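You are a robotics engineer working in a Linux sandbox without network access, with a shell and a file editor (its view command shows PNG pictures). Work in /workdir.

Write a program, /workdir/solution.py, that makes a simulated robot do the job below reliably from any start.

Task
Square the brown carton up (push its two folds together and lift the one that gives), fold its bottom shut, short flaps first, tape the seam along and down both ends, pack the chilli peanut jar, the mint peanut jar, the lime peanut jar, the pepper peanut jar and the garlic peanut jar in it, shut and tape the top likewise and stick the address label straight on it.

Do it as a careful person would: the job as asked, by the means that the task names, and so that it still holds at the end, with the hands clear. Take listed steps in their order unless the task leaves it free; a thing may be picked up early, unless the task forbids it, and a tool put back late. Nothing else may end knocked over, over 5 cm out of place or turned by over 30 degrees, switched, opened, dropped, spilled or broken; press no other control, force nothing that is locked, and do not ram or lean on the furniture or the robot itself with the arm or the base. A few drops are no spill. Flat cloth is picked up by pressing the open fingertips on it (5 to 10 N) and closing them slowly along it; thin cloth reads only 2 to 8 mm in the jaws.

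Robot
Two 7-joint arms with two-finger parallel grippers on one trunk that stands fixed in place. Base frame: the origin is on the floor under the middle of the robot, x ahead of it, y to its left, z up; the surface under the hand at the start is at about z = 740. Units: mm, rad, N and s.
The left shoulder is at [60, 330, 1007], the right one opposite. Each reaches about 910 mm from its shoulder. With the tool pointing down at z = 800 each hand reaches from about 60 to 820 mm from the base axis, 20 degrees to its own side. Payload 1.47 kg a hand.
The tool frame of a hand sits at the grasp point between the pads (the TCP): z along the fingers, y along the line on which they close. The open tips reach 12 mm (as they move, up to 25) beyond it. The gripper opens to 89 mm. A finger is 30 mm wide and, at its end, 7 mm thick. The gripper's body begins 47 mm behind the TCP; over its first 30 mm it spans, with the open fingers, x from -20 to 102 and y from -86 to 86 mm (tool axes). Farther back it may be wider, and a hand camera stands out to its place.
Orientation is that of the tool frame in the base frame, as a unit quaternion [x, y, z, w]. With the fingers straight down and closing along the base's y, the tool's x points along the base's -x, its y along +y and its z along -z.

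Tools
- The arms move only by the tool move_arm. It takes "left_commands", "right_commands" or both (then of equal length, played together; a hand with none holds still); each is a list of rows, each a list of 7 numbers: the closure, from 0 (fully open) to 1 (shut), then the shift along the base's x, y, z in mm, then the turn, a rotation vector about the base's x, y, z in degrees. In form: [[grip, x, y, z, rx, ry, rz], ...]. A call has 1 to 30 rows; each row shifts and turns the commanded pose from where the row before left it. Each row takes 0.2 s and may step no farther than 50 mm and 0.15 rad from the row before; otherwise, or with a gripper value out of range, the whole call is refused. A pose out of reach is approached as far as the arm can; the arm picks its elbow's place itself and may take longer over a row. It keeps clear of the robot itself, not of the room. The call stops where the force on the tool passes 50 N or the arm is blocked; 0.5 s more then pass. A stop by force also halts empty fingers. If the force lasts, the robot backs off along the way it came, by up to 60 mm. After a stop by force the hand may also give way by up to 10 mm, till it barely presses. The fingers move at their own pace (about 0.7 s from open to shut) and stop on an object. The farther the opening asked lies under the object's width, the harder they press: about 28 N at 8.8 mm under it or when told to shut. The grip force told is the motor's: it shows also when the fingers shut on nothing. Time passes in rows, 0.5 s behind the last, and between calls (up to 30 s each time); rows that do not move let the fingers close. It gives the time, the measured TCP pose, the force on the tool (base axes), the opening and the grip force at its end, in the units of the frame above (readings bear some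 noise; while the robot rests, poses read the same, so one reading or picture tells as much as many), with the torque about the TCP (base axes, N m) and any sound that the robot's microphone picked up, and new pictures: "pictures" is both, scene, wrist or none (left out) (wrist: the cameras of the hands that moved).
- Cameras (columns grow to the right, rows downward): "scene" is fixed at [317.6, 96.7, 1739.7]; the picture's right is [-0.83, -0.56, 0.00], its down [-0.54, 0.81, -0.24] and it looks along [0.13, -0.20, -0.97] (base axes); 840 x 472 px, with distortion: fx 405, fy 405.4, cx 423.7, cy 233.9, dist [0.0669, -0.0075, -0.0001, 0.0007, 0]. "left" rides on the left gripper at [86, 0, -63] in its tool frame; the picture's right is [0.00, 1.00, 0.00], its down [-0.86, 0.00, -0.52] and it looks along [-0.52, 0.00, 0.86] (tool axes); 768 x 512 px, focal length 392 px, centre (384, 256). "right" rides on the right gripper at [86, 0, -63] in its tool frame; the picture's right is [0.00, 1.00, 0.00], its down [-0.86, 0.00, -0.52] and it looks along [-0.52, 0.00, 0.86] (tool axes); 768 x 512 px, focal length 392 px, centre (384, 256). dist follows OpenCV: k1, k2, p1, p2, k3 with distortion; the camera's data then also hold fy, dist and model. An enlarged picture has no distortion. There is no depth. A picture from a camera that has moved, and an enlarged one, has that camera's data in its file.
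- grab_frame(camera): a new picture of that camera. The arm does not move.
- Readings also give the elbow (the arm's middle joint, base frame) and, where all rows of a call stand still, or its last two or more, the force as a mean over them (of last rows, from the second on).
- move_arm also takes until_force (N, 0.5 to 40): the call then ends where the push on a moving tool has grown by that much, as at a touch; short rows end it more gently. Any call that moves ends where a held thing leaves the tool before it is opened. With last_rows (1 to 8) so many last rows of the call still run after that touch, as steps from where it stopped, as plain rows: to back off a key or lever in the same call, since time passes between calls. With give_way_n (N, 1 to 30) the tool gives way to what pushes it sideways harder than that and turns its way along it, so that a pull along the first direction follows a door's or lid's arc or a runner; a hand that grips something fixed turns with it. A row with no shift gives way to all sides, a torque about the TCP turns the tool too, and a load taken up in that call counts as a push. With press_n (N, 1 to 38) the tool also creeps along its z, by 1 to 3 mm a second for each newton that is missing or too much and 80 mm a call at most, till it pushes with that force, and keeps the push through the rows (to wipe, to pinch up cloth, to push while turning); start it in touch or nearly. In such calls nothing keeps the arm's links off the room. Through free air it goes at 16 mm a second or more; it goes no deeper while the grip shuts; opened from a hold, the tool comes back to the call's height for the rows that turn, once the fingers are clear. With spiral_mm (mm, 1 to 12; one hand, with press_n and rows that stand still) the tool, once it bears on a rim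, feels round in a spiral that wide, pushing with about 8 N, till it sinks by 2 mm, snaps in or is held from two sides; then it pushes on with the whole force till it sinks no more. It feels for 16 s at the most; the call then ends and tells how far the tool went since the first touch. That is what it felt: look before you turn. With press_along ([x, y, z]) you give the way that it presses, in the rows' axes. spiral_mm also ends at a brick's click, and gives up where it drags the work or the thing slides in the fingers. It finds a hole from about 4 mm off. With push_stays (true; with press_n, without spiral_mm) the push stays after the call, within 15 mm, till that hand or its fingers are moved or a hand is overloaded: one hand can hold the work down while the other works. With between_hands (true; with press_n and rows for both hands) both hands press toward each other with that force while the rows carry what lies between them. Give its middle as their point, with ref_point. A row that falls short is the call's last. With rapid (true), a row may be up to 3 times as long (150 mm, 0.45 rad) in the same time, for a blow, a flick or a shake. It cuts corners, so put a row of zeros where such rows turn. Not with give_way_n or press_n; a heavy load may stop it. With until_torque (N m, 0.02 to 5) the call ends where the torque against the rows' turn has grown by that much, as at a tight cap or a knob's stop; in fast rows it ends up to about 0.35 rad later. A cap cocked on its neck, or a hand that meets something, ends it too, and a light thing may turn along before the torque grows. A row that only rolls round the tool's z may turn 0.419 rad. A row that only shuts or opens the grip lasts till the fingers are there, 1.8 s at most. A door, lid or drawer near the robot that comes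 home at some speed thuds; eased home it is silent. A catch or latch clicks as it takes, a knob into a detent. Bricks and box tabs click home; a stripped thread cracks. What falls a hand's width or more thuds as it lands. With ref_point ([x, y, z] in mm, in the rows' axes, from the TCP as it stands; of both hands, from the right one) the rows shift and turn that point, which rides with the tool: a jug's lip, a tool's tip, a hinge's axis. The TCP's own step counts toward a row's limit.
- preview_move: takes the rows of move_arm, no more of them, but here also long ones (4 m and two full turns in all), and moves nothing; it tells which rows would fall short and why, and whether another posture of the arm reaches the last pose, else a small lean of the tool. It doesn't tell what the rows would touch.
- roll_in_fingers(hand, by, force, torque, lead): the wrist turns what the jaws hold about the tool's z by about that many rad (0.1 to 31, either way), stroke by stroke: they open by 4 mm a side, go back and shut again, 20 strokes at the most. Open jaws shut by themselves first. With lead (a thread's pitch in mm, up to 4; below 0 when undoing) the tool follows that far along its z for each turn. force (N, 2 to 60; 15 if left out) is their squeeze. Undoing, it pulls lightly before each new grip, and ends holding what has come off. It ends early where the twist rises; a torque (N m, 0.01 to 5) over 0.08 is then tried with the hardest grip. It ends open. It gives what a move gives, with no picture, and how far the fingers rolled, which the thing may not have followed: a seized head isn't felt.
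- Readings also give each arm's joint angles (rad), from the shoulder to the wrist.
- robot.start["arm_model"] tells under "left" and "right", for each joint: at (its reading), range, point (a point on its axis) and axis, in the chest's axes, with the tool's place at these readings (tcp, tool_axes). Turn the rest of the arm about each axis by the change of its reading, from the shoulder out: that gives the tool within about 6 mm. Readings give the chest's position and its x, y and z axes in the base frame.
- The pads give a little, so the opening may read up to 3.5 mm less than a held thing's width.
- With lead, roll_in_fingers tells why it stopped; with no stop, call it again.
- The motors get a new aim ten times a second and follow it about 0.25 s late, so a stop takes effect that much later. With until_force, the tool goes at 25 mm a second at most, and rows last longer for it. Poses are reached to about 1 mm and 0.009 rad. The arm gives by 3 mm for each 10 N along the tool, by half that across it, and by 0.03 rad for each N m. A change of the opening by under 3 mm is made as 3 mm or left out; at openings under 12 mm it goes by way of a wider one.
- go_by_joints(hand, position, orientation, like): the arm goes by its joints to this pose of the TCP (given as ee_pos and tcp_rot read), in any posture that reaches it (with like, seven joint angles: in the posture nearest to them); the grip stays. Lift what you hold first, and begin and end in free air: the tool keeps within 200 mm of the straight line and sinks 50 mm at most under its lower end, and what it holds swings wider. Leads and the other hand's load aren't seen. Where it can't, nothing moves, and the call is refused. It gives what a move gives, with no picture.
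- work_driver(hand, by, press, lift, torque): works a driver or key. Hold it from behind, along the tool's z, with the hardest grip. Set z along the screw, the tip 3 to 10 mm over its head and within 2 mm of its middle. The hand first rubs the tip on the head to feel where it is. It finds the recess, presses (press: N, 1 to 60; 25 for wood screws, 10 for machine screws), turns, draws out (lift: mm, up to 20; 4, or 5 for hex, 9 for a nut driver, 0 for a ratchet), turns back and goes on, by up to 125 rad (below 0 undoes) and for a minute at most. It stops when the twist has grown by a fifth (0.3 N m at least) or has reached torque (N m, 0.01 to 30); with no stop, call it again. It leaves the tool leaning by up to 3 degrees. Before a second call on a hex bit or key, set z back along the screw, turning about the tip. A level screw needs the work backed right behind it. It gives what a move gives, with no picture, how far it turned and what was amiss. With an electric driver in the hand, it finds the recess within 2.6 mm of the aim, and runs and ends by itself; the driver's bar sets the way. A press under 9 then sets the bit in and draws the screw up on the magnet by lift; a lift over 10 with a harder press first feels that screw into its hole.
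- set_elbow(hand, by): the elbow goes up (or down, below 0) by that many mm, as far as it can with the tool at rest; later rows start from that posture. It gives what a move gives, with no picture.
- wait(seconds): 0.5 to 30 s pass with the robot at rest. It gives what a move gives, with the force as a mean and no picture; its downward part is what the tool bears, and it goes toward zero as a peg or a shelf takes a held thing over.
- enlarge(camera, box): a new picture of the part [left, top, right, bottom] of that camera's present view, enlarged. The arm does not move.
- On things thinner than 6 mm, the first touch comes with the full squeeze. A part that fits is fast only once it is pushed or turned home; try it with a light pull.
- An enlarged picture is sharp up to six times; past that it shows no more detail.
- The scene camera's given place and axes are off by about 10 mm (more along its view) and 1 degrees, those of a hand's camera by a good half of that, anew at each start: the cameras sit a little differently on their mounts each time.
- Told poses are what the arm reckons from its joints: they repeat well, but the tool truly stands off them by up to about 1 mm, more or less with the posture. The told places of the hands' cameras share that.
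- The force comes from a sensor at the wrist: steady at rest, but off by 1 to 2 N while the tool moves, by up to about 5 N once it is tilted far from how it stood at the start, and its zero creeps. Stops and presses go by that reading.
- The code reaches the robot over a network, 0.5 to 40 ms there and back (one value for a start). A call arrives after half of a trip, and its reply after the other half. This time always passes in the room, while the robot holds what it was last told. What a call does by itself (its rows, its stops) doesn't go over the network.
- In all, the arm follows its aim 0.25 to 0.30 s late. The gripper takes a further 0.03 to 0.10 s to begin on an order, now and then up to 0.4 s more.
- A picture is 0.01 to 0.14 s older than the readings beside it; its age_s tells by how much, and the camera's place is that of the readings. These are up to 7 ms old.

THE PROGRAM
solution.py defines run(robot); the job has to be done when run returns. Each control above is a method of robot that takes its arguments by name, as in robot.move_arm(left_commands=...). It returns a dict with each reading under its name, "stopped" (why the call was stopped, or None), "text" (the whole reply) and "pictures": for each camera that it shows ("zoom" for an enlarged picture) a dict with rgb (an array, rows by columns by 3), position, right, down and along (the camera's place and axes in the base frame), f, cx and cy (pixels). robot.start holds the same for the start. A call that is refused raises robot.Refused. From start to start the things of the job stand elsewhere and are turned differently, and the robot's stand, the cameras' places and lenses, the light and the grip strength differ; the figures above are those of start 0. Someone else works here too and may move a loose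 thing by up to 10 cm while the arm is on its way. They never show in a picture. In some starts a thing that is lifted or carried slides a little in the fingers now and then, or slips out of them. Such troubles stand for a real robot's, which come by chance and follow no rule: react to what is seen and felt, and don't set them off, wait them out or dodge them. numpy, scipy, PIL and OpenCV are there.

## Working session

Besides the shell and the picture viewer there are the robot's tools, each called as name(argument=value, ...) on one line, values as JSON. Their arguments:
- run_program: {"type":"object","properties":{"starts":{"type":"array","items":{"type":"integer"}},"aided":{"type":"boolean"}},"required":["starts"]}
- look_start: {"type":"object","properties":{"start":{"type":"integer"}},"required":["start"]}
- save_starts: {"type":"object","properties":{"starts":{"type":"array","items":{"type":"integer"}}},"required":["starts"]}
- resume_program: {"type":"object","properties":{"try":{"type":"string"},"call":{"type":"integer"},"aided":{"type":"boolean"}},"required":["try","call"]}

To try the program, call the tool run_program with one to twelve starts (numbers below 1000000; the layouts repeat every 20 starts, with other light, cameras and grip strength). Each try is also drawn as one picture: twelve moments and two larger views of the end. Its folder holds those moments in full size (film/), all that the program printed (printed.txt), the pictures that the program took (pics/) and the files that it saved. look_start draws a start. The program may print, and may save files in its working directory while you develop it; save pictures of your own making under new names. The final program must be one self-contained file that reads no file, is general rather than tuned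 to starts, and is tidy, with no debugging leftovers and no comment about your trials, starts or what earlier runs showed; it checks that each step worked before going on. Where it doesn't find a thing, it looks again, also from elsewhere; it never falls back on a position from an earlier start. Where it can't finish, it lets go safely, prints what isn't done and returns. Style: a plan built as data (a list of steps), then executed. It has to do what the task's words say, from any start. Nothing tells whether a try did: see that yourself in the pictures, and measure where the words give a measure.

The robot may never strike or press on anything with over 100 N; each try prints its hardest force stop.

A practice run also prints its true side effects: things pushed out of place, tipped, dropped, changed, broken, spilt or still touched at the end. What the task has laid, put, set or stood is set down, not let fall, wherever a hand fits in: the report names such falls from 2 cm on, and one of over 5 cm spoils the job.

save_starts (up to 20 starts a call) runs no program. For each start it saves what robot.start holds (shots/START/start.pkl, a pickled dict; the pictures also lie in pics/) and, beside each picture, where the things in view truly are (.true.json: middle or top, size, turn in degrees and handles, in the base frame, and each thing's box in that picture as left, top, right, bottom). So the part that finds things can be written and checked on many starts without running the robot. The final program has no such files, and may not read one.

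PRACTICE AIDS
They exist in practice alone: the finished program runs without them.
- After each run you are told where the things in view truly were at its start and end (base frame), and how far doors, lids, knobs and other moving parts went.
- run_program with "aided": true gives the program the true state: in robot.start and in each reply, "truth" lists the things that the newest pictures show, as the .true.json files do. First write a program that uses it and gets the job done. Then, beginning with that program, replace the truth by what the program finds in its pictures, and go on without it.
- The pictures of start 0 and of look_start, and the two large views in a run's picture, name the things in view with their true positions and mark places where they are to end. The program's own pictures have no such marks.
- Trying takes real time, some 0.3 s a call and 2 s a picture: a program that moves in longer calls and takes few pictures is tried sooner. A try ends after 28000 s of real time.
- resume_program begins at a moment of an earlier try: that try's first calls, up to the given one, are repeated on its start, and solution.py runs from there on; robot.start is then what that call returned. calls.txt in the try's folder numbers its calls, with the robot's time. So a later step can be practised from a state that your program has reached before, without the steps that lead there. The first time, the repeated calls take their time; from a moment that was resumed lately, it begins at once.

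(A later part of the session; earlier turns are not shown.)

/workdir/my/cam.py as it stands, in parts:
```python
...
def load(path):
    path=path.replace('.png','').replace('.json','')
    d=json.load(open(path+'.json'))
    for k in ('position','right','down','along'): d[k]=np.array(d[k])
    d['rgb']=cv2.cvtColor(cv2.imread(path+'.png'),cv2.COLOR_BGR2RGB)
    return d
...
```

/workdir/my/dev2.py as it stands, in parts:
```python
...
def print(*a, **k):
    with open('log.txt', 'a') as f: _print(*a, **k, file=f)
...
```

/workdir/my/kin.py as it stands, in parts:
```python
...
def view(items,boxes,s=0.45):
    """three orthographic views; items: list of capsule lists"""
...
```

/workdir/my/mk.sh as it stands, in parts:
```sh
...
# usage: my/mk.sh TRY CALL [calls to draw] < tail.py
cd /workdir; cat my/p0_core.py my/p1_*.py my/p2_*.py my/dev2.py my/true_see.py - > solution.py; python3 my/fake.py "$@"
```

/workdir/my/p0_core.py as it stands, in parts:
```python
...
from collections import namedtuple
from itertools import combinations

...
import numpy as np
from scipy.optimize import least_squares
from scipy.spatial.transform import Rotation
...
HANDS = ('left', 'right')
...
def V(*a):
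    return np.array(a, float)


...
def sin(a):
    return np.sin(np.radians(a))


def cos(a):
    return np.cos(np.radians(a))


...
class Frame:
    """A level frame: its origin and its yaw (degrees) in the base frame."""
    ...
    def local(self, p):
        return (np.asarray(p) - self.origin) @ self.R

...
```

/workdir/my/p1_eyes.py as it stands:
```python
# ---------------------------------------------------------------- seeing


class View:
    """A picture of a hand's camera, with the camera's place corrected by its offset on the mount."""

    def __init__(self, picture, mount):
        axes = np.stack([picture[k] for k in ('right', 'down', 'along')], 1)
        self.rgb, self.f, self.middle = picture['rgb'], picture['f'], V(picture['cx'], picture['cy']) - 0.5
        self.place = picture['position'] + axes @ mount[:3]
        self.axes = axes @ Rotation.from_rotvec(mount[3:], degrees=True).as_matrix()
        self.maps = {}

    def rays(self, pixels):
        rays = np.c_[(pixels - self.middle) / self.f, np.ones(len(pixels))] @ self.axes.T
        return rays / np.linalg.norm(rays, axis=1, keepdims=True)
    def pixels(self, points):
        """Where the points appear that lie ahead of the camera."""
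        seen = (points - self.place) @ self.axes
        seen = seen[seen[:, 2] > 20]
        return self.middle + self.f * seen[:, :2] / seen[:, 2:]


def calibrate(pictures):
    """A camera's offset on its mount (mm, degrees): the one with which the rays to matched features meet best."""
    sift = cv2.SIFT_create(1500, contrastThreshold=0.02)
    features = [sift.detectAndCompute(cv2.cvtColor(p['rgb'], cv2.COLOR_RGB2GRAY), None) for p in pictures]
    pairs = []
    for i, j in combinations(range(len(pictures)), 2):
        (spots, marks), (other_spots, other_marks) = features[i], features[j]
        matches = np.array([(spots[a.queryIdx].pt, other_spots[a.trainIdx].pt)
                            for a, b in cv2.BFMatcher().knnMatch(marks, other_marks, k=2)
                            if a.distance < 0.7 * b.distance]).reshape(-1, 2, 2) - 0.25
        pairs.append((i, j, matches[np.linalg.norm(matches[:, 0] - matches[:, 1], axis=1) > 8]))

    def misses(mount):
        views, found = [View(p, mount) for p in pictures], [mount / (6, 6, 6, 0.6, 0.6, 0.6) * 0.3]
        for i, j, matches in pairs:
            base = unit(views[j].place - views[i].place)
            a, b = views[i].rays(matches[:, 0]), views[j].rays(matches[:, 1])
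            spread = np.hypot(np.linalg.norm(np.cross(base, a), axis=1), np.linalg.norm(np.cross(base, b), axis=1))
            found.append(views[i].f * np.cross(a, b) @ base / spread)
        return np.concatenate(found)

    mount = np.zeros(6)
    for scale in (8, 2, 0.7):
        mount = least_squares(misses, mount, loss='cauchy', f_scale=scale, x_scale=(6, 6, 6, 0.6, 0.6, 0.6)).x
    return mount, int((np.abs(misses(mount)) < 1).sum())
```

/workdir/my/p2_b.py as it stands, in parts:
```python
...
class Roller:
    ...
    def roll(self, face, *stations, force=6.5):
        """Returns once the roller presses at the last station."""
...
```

```bash
cd /workdir; python3 - <<'EOF'
s=open('my/p1_eyes.py').read()
s=s.replace('''        return self.middle + self.f * seen[:, :2] / seen[:, 2:]
''','''        return self.middle + self.f * seen[:, :2] / seen[:, 2:]

    def likeness(self, colour):
        """For each pixel: 1 where it has the colour, -1 where it has not."""
        if colour not in self.maps:
            r, g, b = np.log(cv2.GaussianBlur(self.rgb.astype(np.float32), (0, 0), 0.8) + 6).transpose(2, 0, 1)
            self.maps[colour] = np.clip(np.min(COLOURS[colour](r - g, b - g, g - np.median(g)), 0), -1, 1)
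        return self.maps[colour]

    def sums(self, colour, blur):
        """The likeness summed along the rows; with a blur, only its steps count."""
        if (colour, blur) not in self.maps:
            like = self.likeness(colour)
            steps = like - cv2.GaussianBlur(like, (0, 0), blur) if blur else like
            self.maps[colour, blur] = np.pad(np.cumsum(steps, 1), ((0, 0), (1, 0)))
        return self.maps[colour, blur]

    def cover(self, points, colour, blur=0):
        """The likeness summed over the outline of a convex body, and the outline's area in the picture."""
        pixels, (rows, columns) = self.pixels(points), self.rgb.shape[:2]
        if len(pixels) < 3:
            return np.zeros(2)
        hull = pixels[cv2.convexHull(pixels.astype(np.float32), returnPoints=False)[:, 0]]
        hull = np.roll(hull, -hull[:, 1].argmin(), 0)
        top, lowest = hull[0, 1], hull[:, 1].argmax()
        y = np.arange(max(0, round(top)), min(rows, round(hull[lowest, 1]) + 1))
        share = np.minimum(y + 0.5, hull[lowest, 1]) - np.maximum(y - 0.5, top)
        sums, ends = self.sums(colour, blur), []
        for side in (hull[:lowest + 1], np.vstack([hull[:1], hull[:lowest - 1:-1]])):
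            x = np.clip(np.interp(y, side[:, 1], side[:, 0]) + 0.5, 0, columns - 1e-3)
            k = x.astype(int)
            ends.append(np.stack([sums[y, k] + (x - k) * (sums[y, k + 1] - sums[y, k]), x]))
        return (ends[0] - ends[1]) @ share
''')
s=s.replace('''# ---------------------------------------------------------------- seeing

''','''# ---------------------------------------------------------------- seeing

# Each colour as margins that are all positive for it; from log red/green, log blue/green and log brightness.
COLOURS = {
    'brown': lambda r, b, light: [(r - b - 0.27) / 0.15, (1.0 - r + b) / 0.15, (r + 0.05) / 0.1, (0.55 - r) / 0.1],
    'orange': lambda r, b, light: [(r - b - 0.85) / 0.15, (r - 0.2) / 0.1, (-0.35 - b) / 0.15],
    'red': lambda r, b, light: [(r - 0.55) / 0.2, (b + 0.4) / 0.15, (0.35 - b) / 0.15],
    'green': lambda r, b, light: [(-0.3 - r) / 0.15, (-0.25 - b) / 0.15],
    'yellow': lambda r, b, light: [(-0.85 - b) / 0.25, (0.36 - r) / 0.07],
    'purple': lambda r, b, light: [(r - 0.22) / 0.12, (b - 0.3) / 0.15],
    'dark': lambda r, b, light: [(-0.5 - light) / 0.25, (0.2 - np.hypot(r, b)) / 0.08],
    'white': lambda r, b, light: [(light - 0.05) / 0.2, (0.22 - np.hypot(r, b)) / 0.08],
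}

''')
s+='''

def box(x, y, z, n=2):
    """Points on the edges of a box."""
    points = np.stack(np.meshgrid(*[np.linspace(*span, n) for span in (x, y)], z), -1).reshape(-1, 3)
    return points[np.isin(points[:, 0], x) | np.isin(points[:, 1], y)]


def drum(x, y, radius, z):
    return V(*[(x + radius * cos(a), y + radius * sin(a), h) for a in range(0, 360, 15) for h in z])


Shape = namedtuple('Shape', 'parts grain')     # convex parts as (colour, points); the step of a search in mm


def locate(views, shape, guess, reach, swing):
    """Searches round a guess, by reach (mm) and swing (degrees). Returns the best frame and how well it fits, up to 1."""
    radius = max(np.hypot(*points.T[:2]).max() for _, points in shape.parts)
    per_mm = np.degrees(1 / radius) if swing else 0

    def frame(x):
        return Frame(guess.origin + (x[0], x[1], 0), guess.yaw + x[2] * per_mm)

    def covers(x, blur):
        f = frame(x)
        return V(*[sum(view.cover(f.origin + points @ f.R.T, colour, blur) for view in views) for colour, points in shape.parts])

    def steps(span):
        return np.linspace(-span, span, 2 * int(np.ceil(span / shape.grain)) + 1)

    x = V(*max(product(steps(reach), steps(reach), steps(swing / per_mm if swing else 0)), key=lambda x: covers(x, 0)[:, 0].sum()))
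    for blur, size in ((20, shape.grain / 2), (5, 1.5)):
        x = minimize(lambda x: -covers(x, blur)[:, 0].sum(), x, method='Nelder-Mead',
                     options=dict(initial_simplex=x + size * np.eye(4, 3), xatol=0.1, fatol=np.inf)).x
    likeness, area = covers(x, 0).T
    return frame(x), (likeness / (area + 50)).min()
'''
open('my/p1_eyes.py','w').write(s)
s=open('my/p0_core.py').read()
s=s.replace('import combinations','import combinations, product').replace('import least_squares','import least_squares, minimize')
open('my/p0_core.py','w').write(s)
EOF
cat > my/vis.py <<'EOF'
import glob,pickle,time,sys
for f in ['/workdir/my/p0_core.py']+sorted(glob.glob('/workdir/my/p1_*.py')+glob.glob('/workdir/my/p2_*.py')): exec(open(f).read())
np.set_printoptions(precision=1,suppress=True,linewidth=200)
def draw(view,shape,f,im=None,col=(255,255,0)):
    im=view.rgb[:,:,::-1].copy() if im is None else im
    for c,p in shape.parts:
        px=view.pixels(f.origin+p@f.R.T)
        if len(px)>2: cv2.polylines(im,[(np.clip(cv2.convexHull(px.astype(np.float32)),-1e4,1e4)*16).astype(np.int32)],True,col,1,cv2.LINE_AA,4)
    return im
def sheet(ims,cols,w,path='/workdir/my/a.png'):
    ims=[cv2.resize(i if i.ndim==3 else cv2.cvtColor(((i+1)*127).astype(np.uint8),cv2.COLOR_GRAY2BGR),(w,w*i.shape[0]//i.shape[1]),interpolation=cv2.INTER_AREA) for i in ims]
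    while len(ims)%cols: ims.append(np.zeros_like(ims[0]))
    cv2.imwrite(path,np.vstack([np.hstack(ims[i:i+cols]) for i in range(0,len(ims),cols)]))
EOF
cat > my/v1.py <<'EOF'
exec(open('/workdir/my/vis.py').read())
LIDS={'chilli':'red','mint':'green','lime':'yellow','pepper':'dark','garlic':'purple'}
FLAT=Shape([('brown',box((-146,146),(-305,115),(7,)))],20)
GUN=Shape([('red',box((-60,68),(-11,11),(-12,14))),('red',drum(130,27,33,(27,)))],12)
ims=[]
for d in sorted(glob.glob('/workdir/runs/057*')):
    P,T=pickle.load(open(d+'/survey.pkl','rb')); M={}
    for h in HANDS:
        t=time.time(); M[h],n=calibrate([p[h] for p in P]); print(d[-7:],h,np.round(M[h],2).tolist(),n,round(time.time()-t,1))
    for name,mm in (('raw',{h:np.zeros(6) for h in HANDS}),('cal',M)):
        W={h:[View(p[h],mm[h]) for p in P] for h in HANDS}
        o=[]
        for k in (0,1,2,3,4):
            e=[]
            for n,c in LIDS.items():
                S=Shape([(c,drum(0,0,26,(62,76)))],12); g=Frame((*T[n+' peanut jar']['centre'][:2],750),0)
                f,q=locate([W['left'][k]],S,g,12,0)
                if q>0.5: e.append(f.origin[:2]-g.origin[:2])
            o.append(f'{np.median(e,0)}±{np.std(e,0).max():.1f}({len(e)})' if e else '-')
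        print('  ',name,*o)
    g=Frame((*T['brown carton']['centre'][:2],740),T['brown carton']['yaw']+90)
    t=time.time(); f,q=locate([W['right'][0],W['left'][0]],FLAT,Frame((475,-135,740),0),100,35); print('   flat',g.local(f.origin),round(f.yaw-g.yaw,1),round(q,2),round(time.time()-t,1))
    ims+=[draw(W['right'][0],FLAT,f)]
    g=Frame(T['red tape gun']['handles'][0],T['red tape gun']['yaw'])
    for k in (2,3,4):
        t=time.time(); f,q=locate([W['right'][k]],GUN,Frame((400,-550,769),0),40,20); print('   gun',g.local(f.origin),round(f.yaw-g.yaw,1),round(q,2),round(time.time()-t,1))
    ims+=[draw(W['right'][3],GUN,g),W['right'][0].likeness('brown')]
sheet(ims,3,560)
EOF
python3 my/v1.py
```

```text
_start0 left [3.84, -6.44, -3.32, -0.57, -0.13, 0.22] 142 0.5
_start0 right [0.74, 3.92, -8.2, 0.14, 0.6, 0.51] 221 0.6
   raw [ 3.  -4.9]±2.5(4) [ 1.6 -2.3]±2.7(3) [5.7 0. ]±2.3(5) [7.7 3.5]±0.4(2) [2.4 4.5]±2.4(3)
   cal [-0.1 -0.2]±2.2(4) [-1.2  1.3]±2.6(4) [ 1.1 -0.2]±2.3(5) [3.1 1.3]±0.3(2) [ 1.4 -0.3]±2.7(4)
   flat [0.2 0.2 0. ] -0.4 0.99 0.6
   gun [1.8 0.2 0. ] -1.5 -0.21 0.2
   gun [ 2.7 -0.7  0. ] 0.1 0.35 0.2
   gun [-3.2 -0.   0. ] 1.5 0.05 0.2
start10 left [2.02, -0.04, 4.42, 0.15, -0.25, 0.06] 213 0.7
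start10 right [-4.6, 4.77, 7.91, 0.42, 0.17, 0.02] 208 0.8
   raw [ 0.5 -0.8]±1.4(5) [ 0.1 -0.9]±1.6(5) [ 0.8 -0.3]±1.6(5) [-0.4  2.3]±1.0(3) [-0.5 -1.7]±1.5(5)
   cal [-0.2  1.3]±1.9(5) [-1.8 -0.7]±2.6(5) [ 1.8 -0.5]±2.0(5) [2.7 0.2]±2.4(3) [2.6 0.4]±1.9(5)
   flat [-0.4 -1.6  0. ] -0.2 0.9 0.6
   gun [ 2.  -2.6  0. ] 1.5 0.24 0.2
   gun [ 3.  -3.1  0. ] 0.5 0.3 0.2
   gun [ 2.1 -1.7  0. ] 2.9 -0.03 0.2
start15 left [-1.44, 2.53, 3.41, 0.23, -0.45, -0.41] 140 0.6
start15 right [3.85, -6.84, -5.04, -0.7, -0.12, 0.21] 187 0.6
   raw [-2.7  5.3]±1.6(5) [-2.5  4.5]±1.7(5) [-4.2  2.3]±1.6(5) [-6.4  2. ]±2.1(3) [-4.  -3.5]±1.9(5)
   cal [-0.8  1.5]±2.0(5) [-1.4  0.4]±2.4(5) [ 1.7 -0.2]±1.5(5) [1.4 1.6]±0.8(3) [0.9 0.4]±1.9(4)
   flat [-0.2 -1.4  0. ] 0.1 0.99 0.6
   gun [0.5 0.9 0. ] -1.5 0.16 0.2
   gun [3.6 0.3 0. ] 0.6 0.4 0.2
   gun [ 0.9 -0.1  0. ] 2.6 -0.11 0.2
_start7 left [-0.25, -6.74, -10.36, -0.61, 0.2, 0.32] 168 0.9
_start7 right [-4.57, 2.58, -4.11, 0.17, -0.07, -0.33] 188 1.1
   raw [2.2 0.1]±4.0(4) [4.1 1.8]±5.9(2) [7.6 0.7]±3.6(5) [ 9.1 -0.1]±3.8(2) [2.6 2.4]±3.4(4)
   cal [-0.9  2.7]±2.8(5) [-0.8  0.1]±2.3(3) [ 2.5 -0.1]±2.0(5) [3.2 2.2]±1.1(3) [-0.2  1.4]±2.0(5)
   flat [-0.9 -0.4  0. ] 0.1 0.97 0.6
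   gun [ 1.8 -0.4  0. ] 0.4 -0.53 0.2
   gun [ 1.8 -0.3  0. ] 0.1 0.34 0.2
   gun [-2.1 -0.4  0. ] 0.1 -0.61 0.2
```

View /workdir/my/a.png

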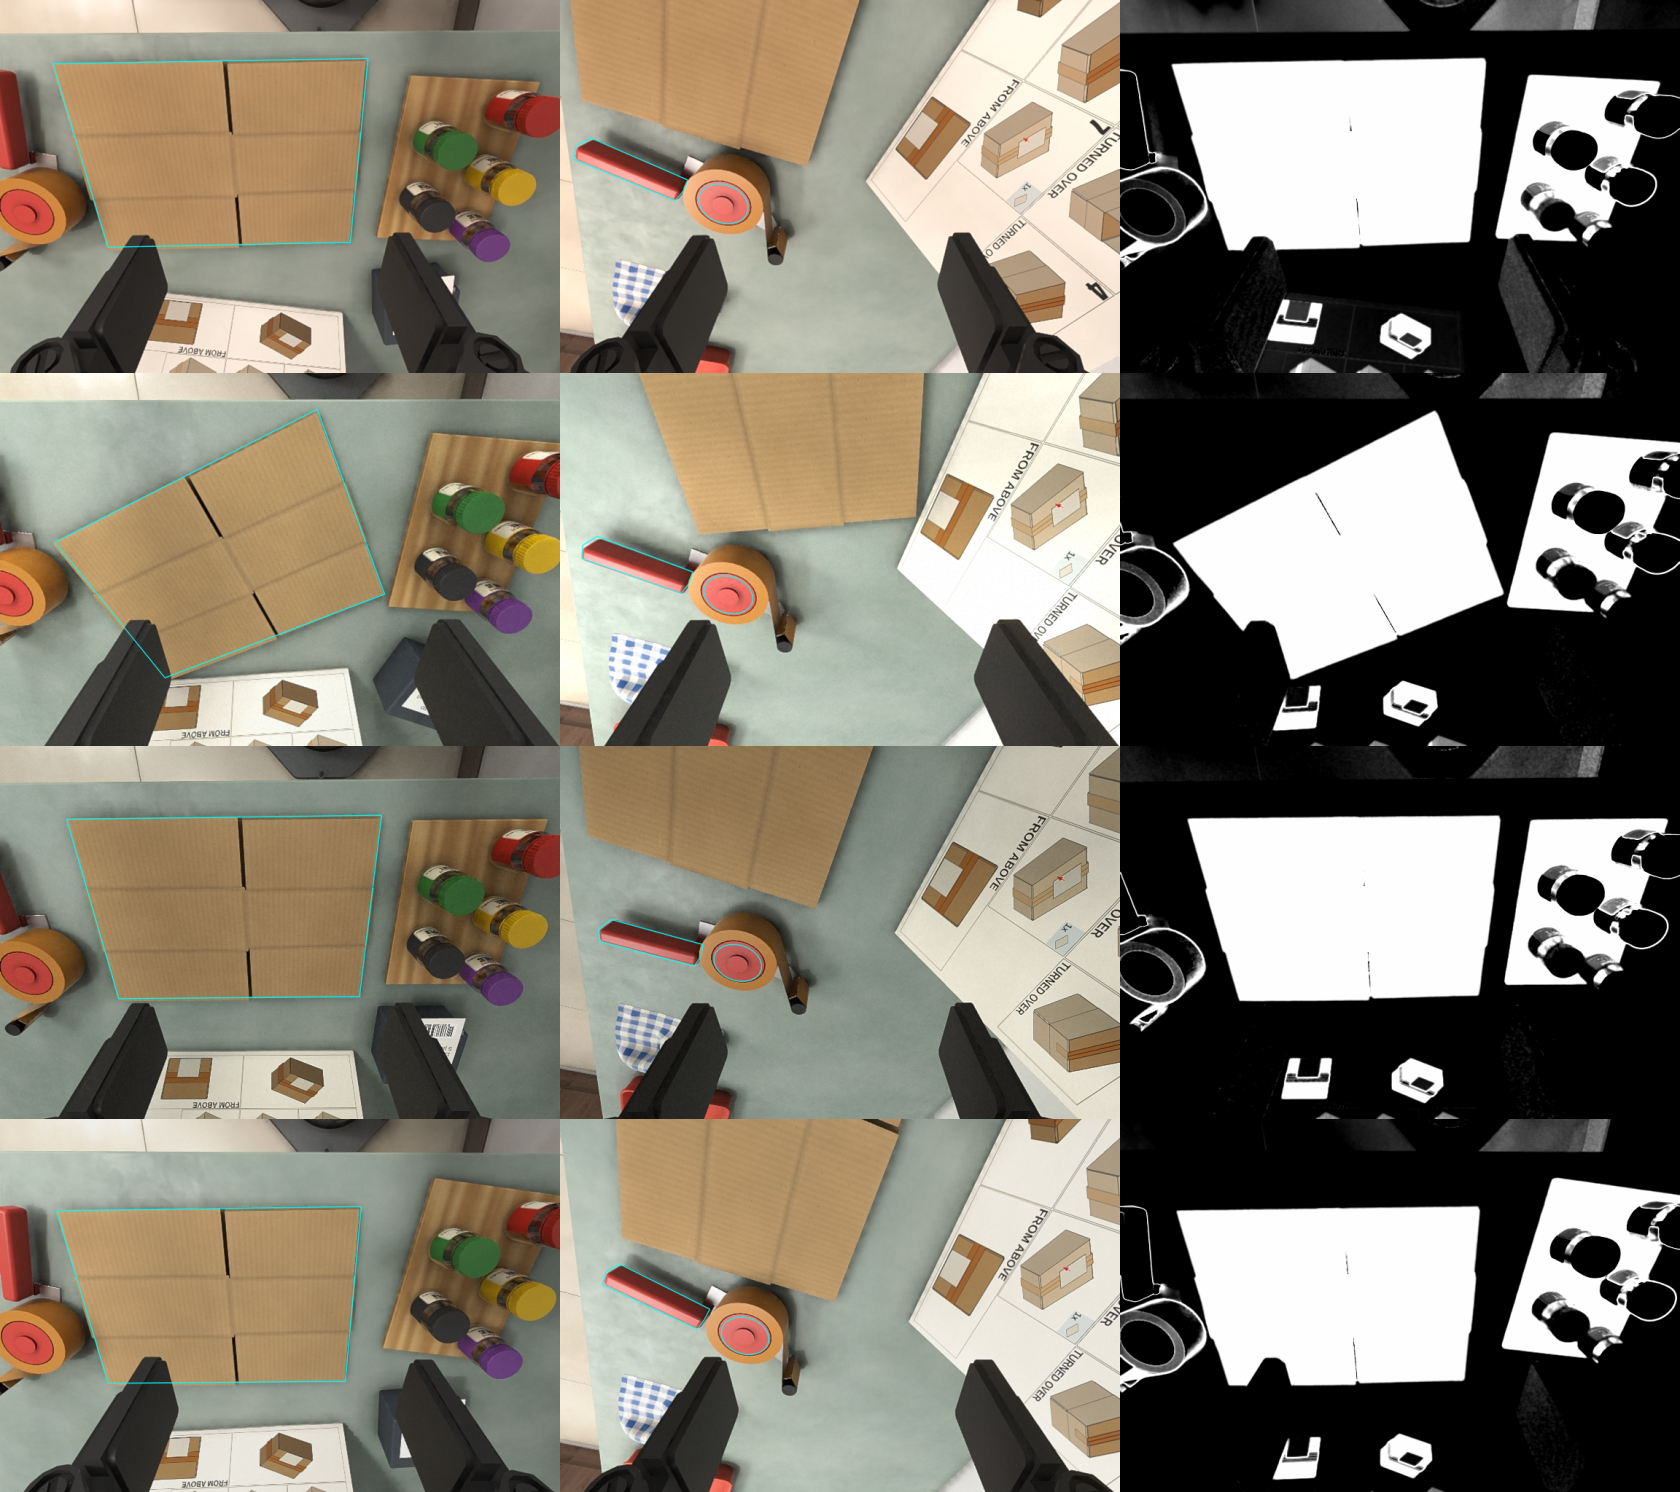

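```bash
cd /workdir; cat > my/v2.py <<'EOF'
exec(open('/workdir/my/vis.py').read())
LIDS={'chilli':'red','mint':'green','lime':'yellow','pepper':'dark','garlic':'purple'}
D=[]
for d in sorted(glob.glob('/workdir/runs/057*')):
    P,T=pickle.load(open(d+'/survey.pkl','rb')); M={h:calibrate([p[h] for p in P])[0] for h in HANDS}
    D.append(({h:[View(p[h],M[h]) for p in P] for h in HANDS},T))
def tune(make,x0,cases,blur=4):
    def cost(x):
        S=make(x); return -sum(v.cover(f.origin+p@f.R.T,c,blur)[0] for v,f in cases for c,p in S)
    r=minimize(cost,x0,method='Powell',options=dict(xtol=0.01,ftol=1e-4)); return r.x,round(-r.fun),round(-cost(V(*x0)))
for n,c in LIDS.items():
    print(n,*tune(lambda x:[(c,drum(0,0,x[0],x[1:]))],[26,62,76],[(v,Frame((*T[n+' peanut jar']['centre'][:2],750),0)) for W,T in D for v in W['left']]))
G=[(v,Frame(T['red tape gun']['handles'][0],T['red tape gun']['yaw'])) for W,T in D for v in W['right']]
print('handle',*tune(lambda x:[('red',box(x[:2],x[2:4],x[4:]))],[-60,68,-11,11,-12,14],G))
print('hub',*tune(lambda x:[('red',drum(x[0],x[1],x[2],x[3:]))],[130,27,33,27],G))
print('roll',*tune(lambda x:[('orange',drum(x[0],x[1],x[2],x[3:]))],[130,27,52,-22,26],G))
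F=[(v,Frame((*T['brown carton']['centre'][:2],740),T['brown carton']['yaw']+90)) for W,T in D for v in W['right']+W['left']]
print('flat',*tune(lambda x:[('brown',box(x[:2],x[2:4],x[4:]))],[-146,146,-305,115,1,10],F))
L=[(v,Frame(T['address label']['centre'],T['address label']['yaw']+90)) for W,T in D for v in W['left']]
print('label',*tune(lambda x:[('white',box(x[:2],x[2:4],x[4:]))],[-57,57,-45.5,45.5,0],L))
W,T=D[2]; v=W['left'][2]; r=W['right'][3]
sheet([v.rgb[:,:,::-1],v.likeness('dark'),v.likeness('white'),v.likeness('green'),v.likeness('yellow'),np.maximum(v.likeness('red'),v.likeness('purple')),r.rgb[:,:,::-1],r.likeness('red'),r.likeness('orange')],3,500)
EOF
python3 my/v2.py
```

```text
chilli [23.7 57.5 75.6] 8974 5383
mint [23.1 59.2 75.4] 8210 3451
lime [23.7 59.8 74.7] 7254 4944
pepper [23.1 40.6 76.1] 6801 3236
garlic [23.4 59.1 75.6] 8504 4571
handle [-57.8  69.3  -8.7   8.  -15.6  14.5] 7372 6170
hub [130.   26.5  36.7  24.2] 7334 3415
roll [130.5  26.1  51.7 -25.4  24.4] 7665 7429
flat [-146.1  146.3 -306.2  113.7    1.3    7.9] 50682 48777
label [-57.7  57.5 -46.   45.7   0.7] 18302 17439
```

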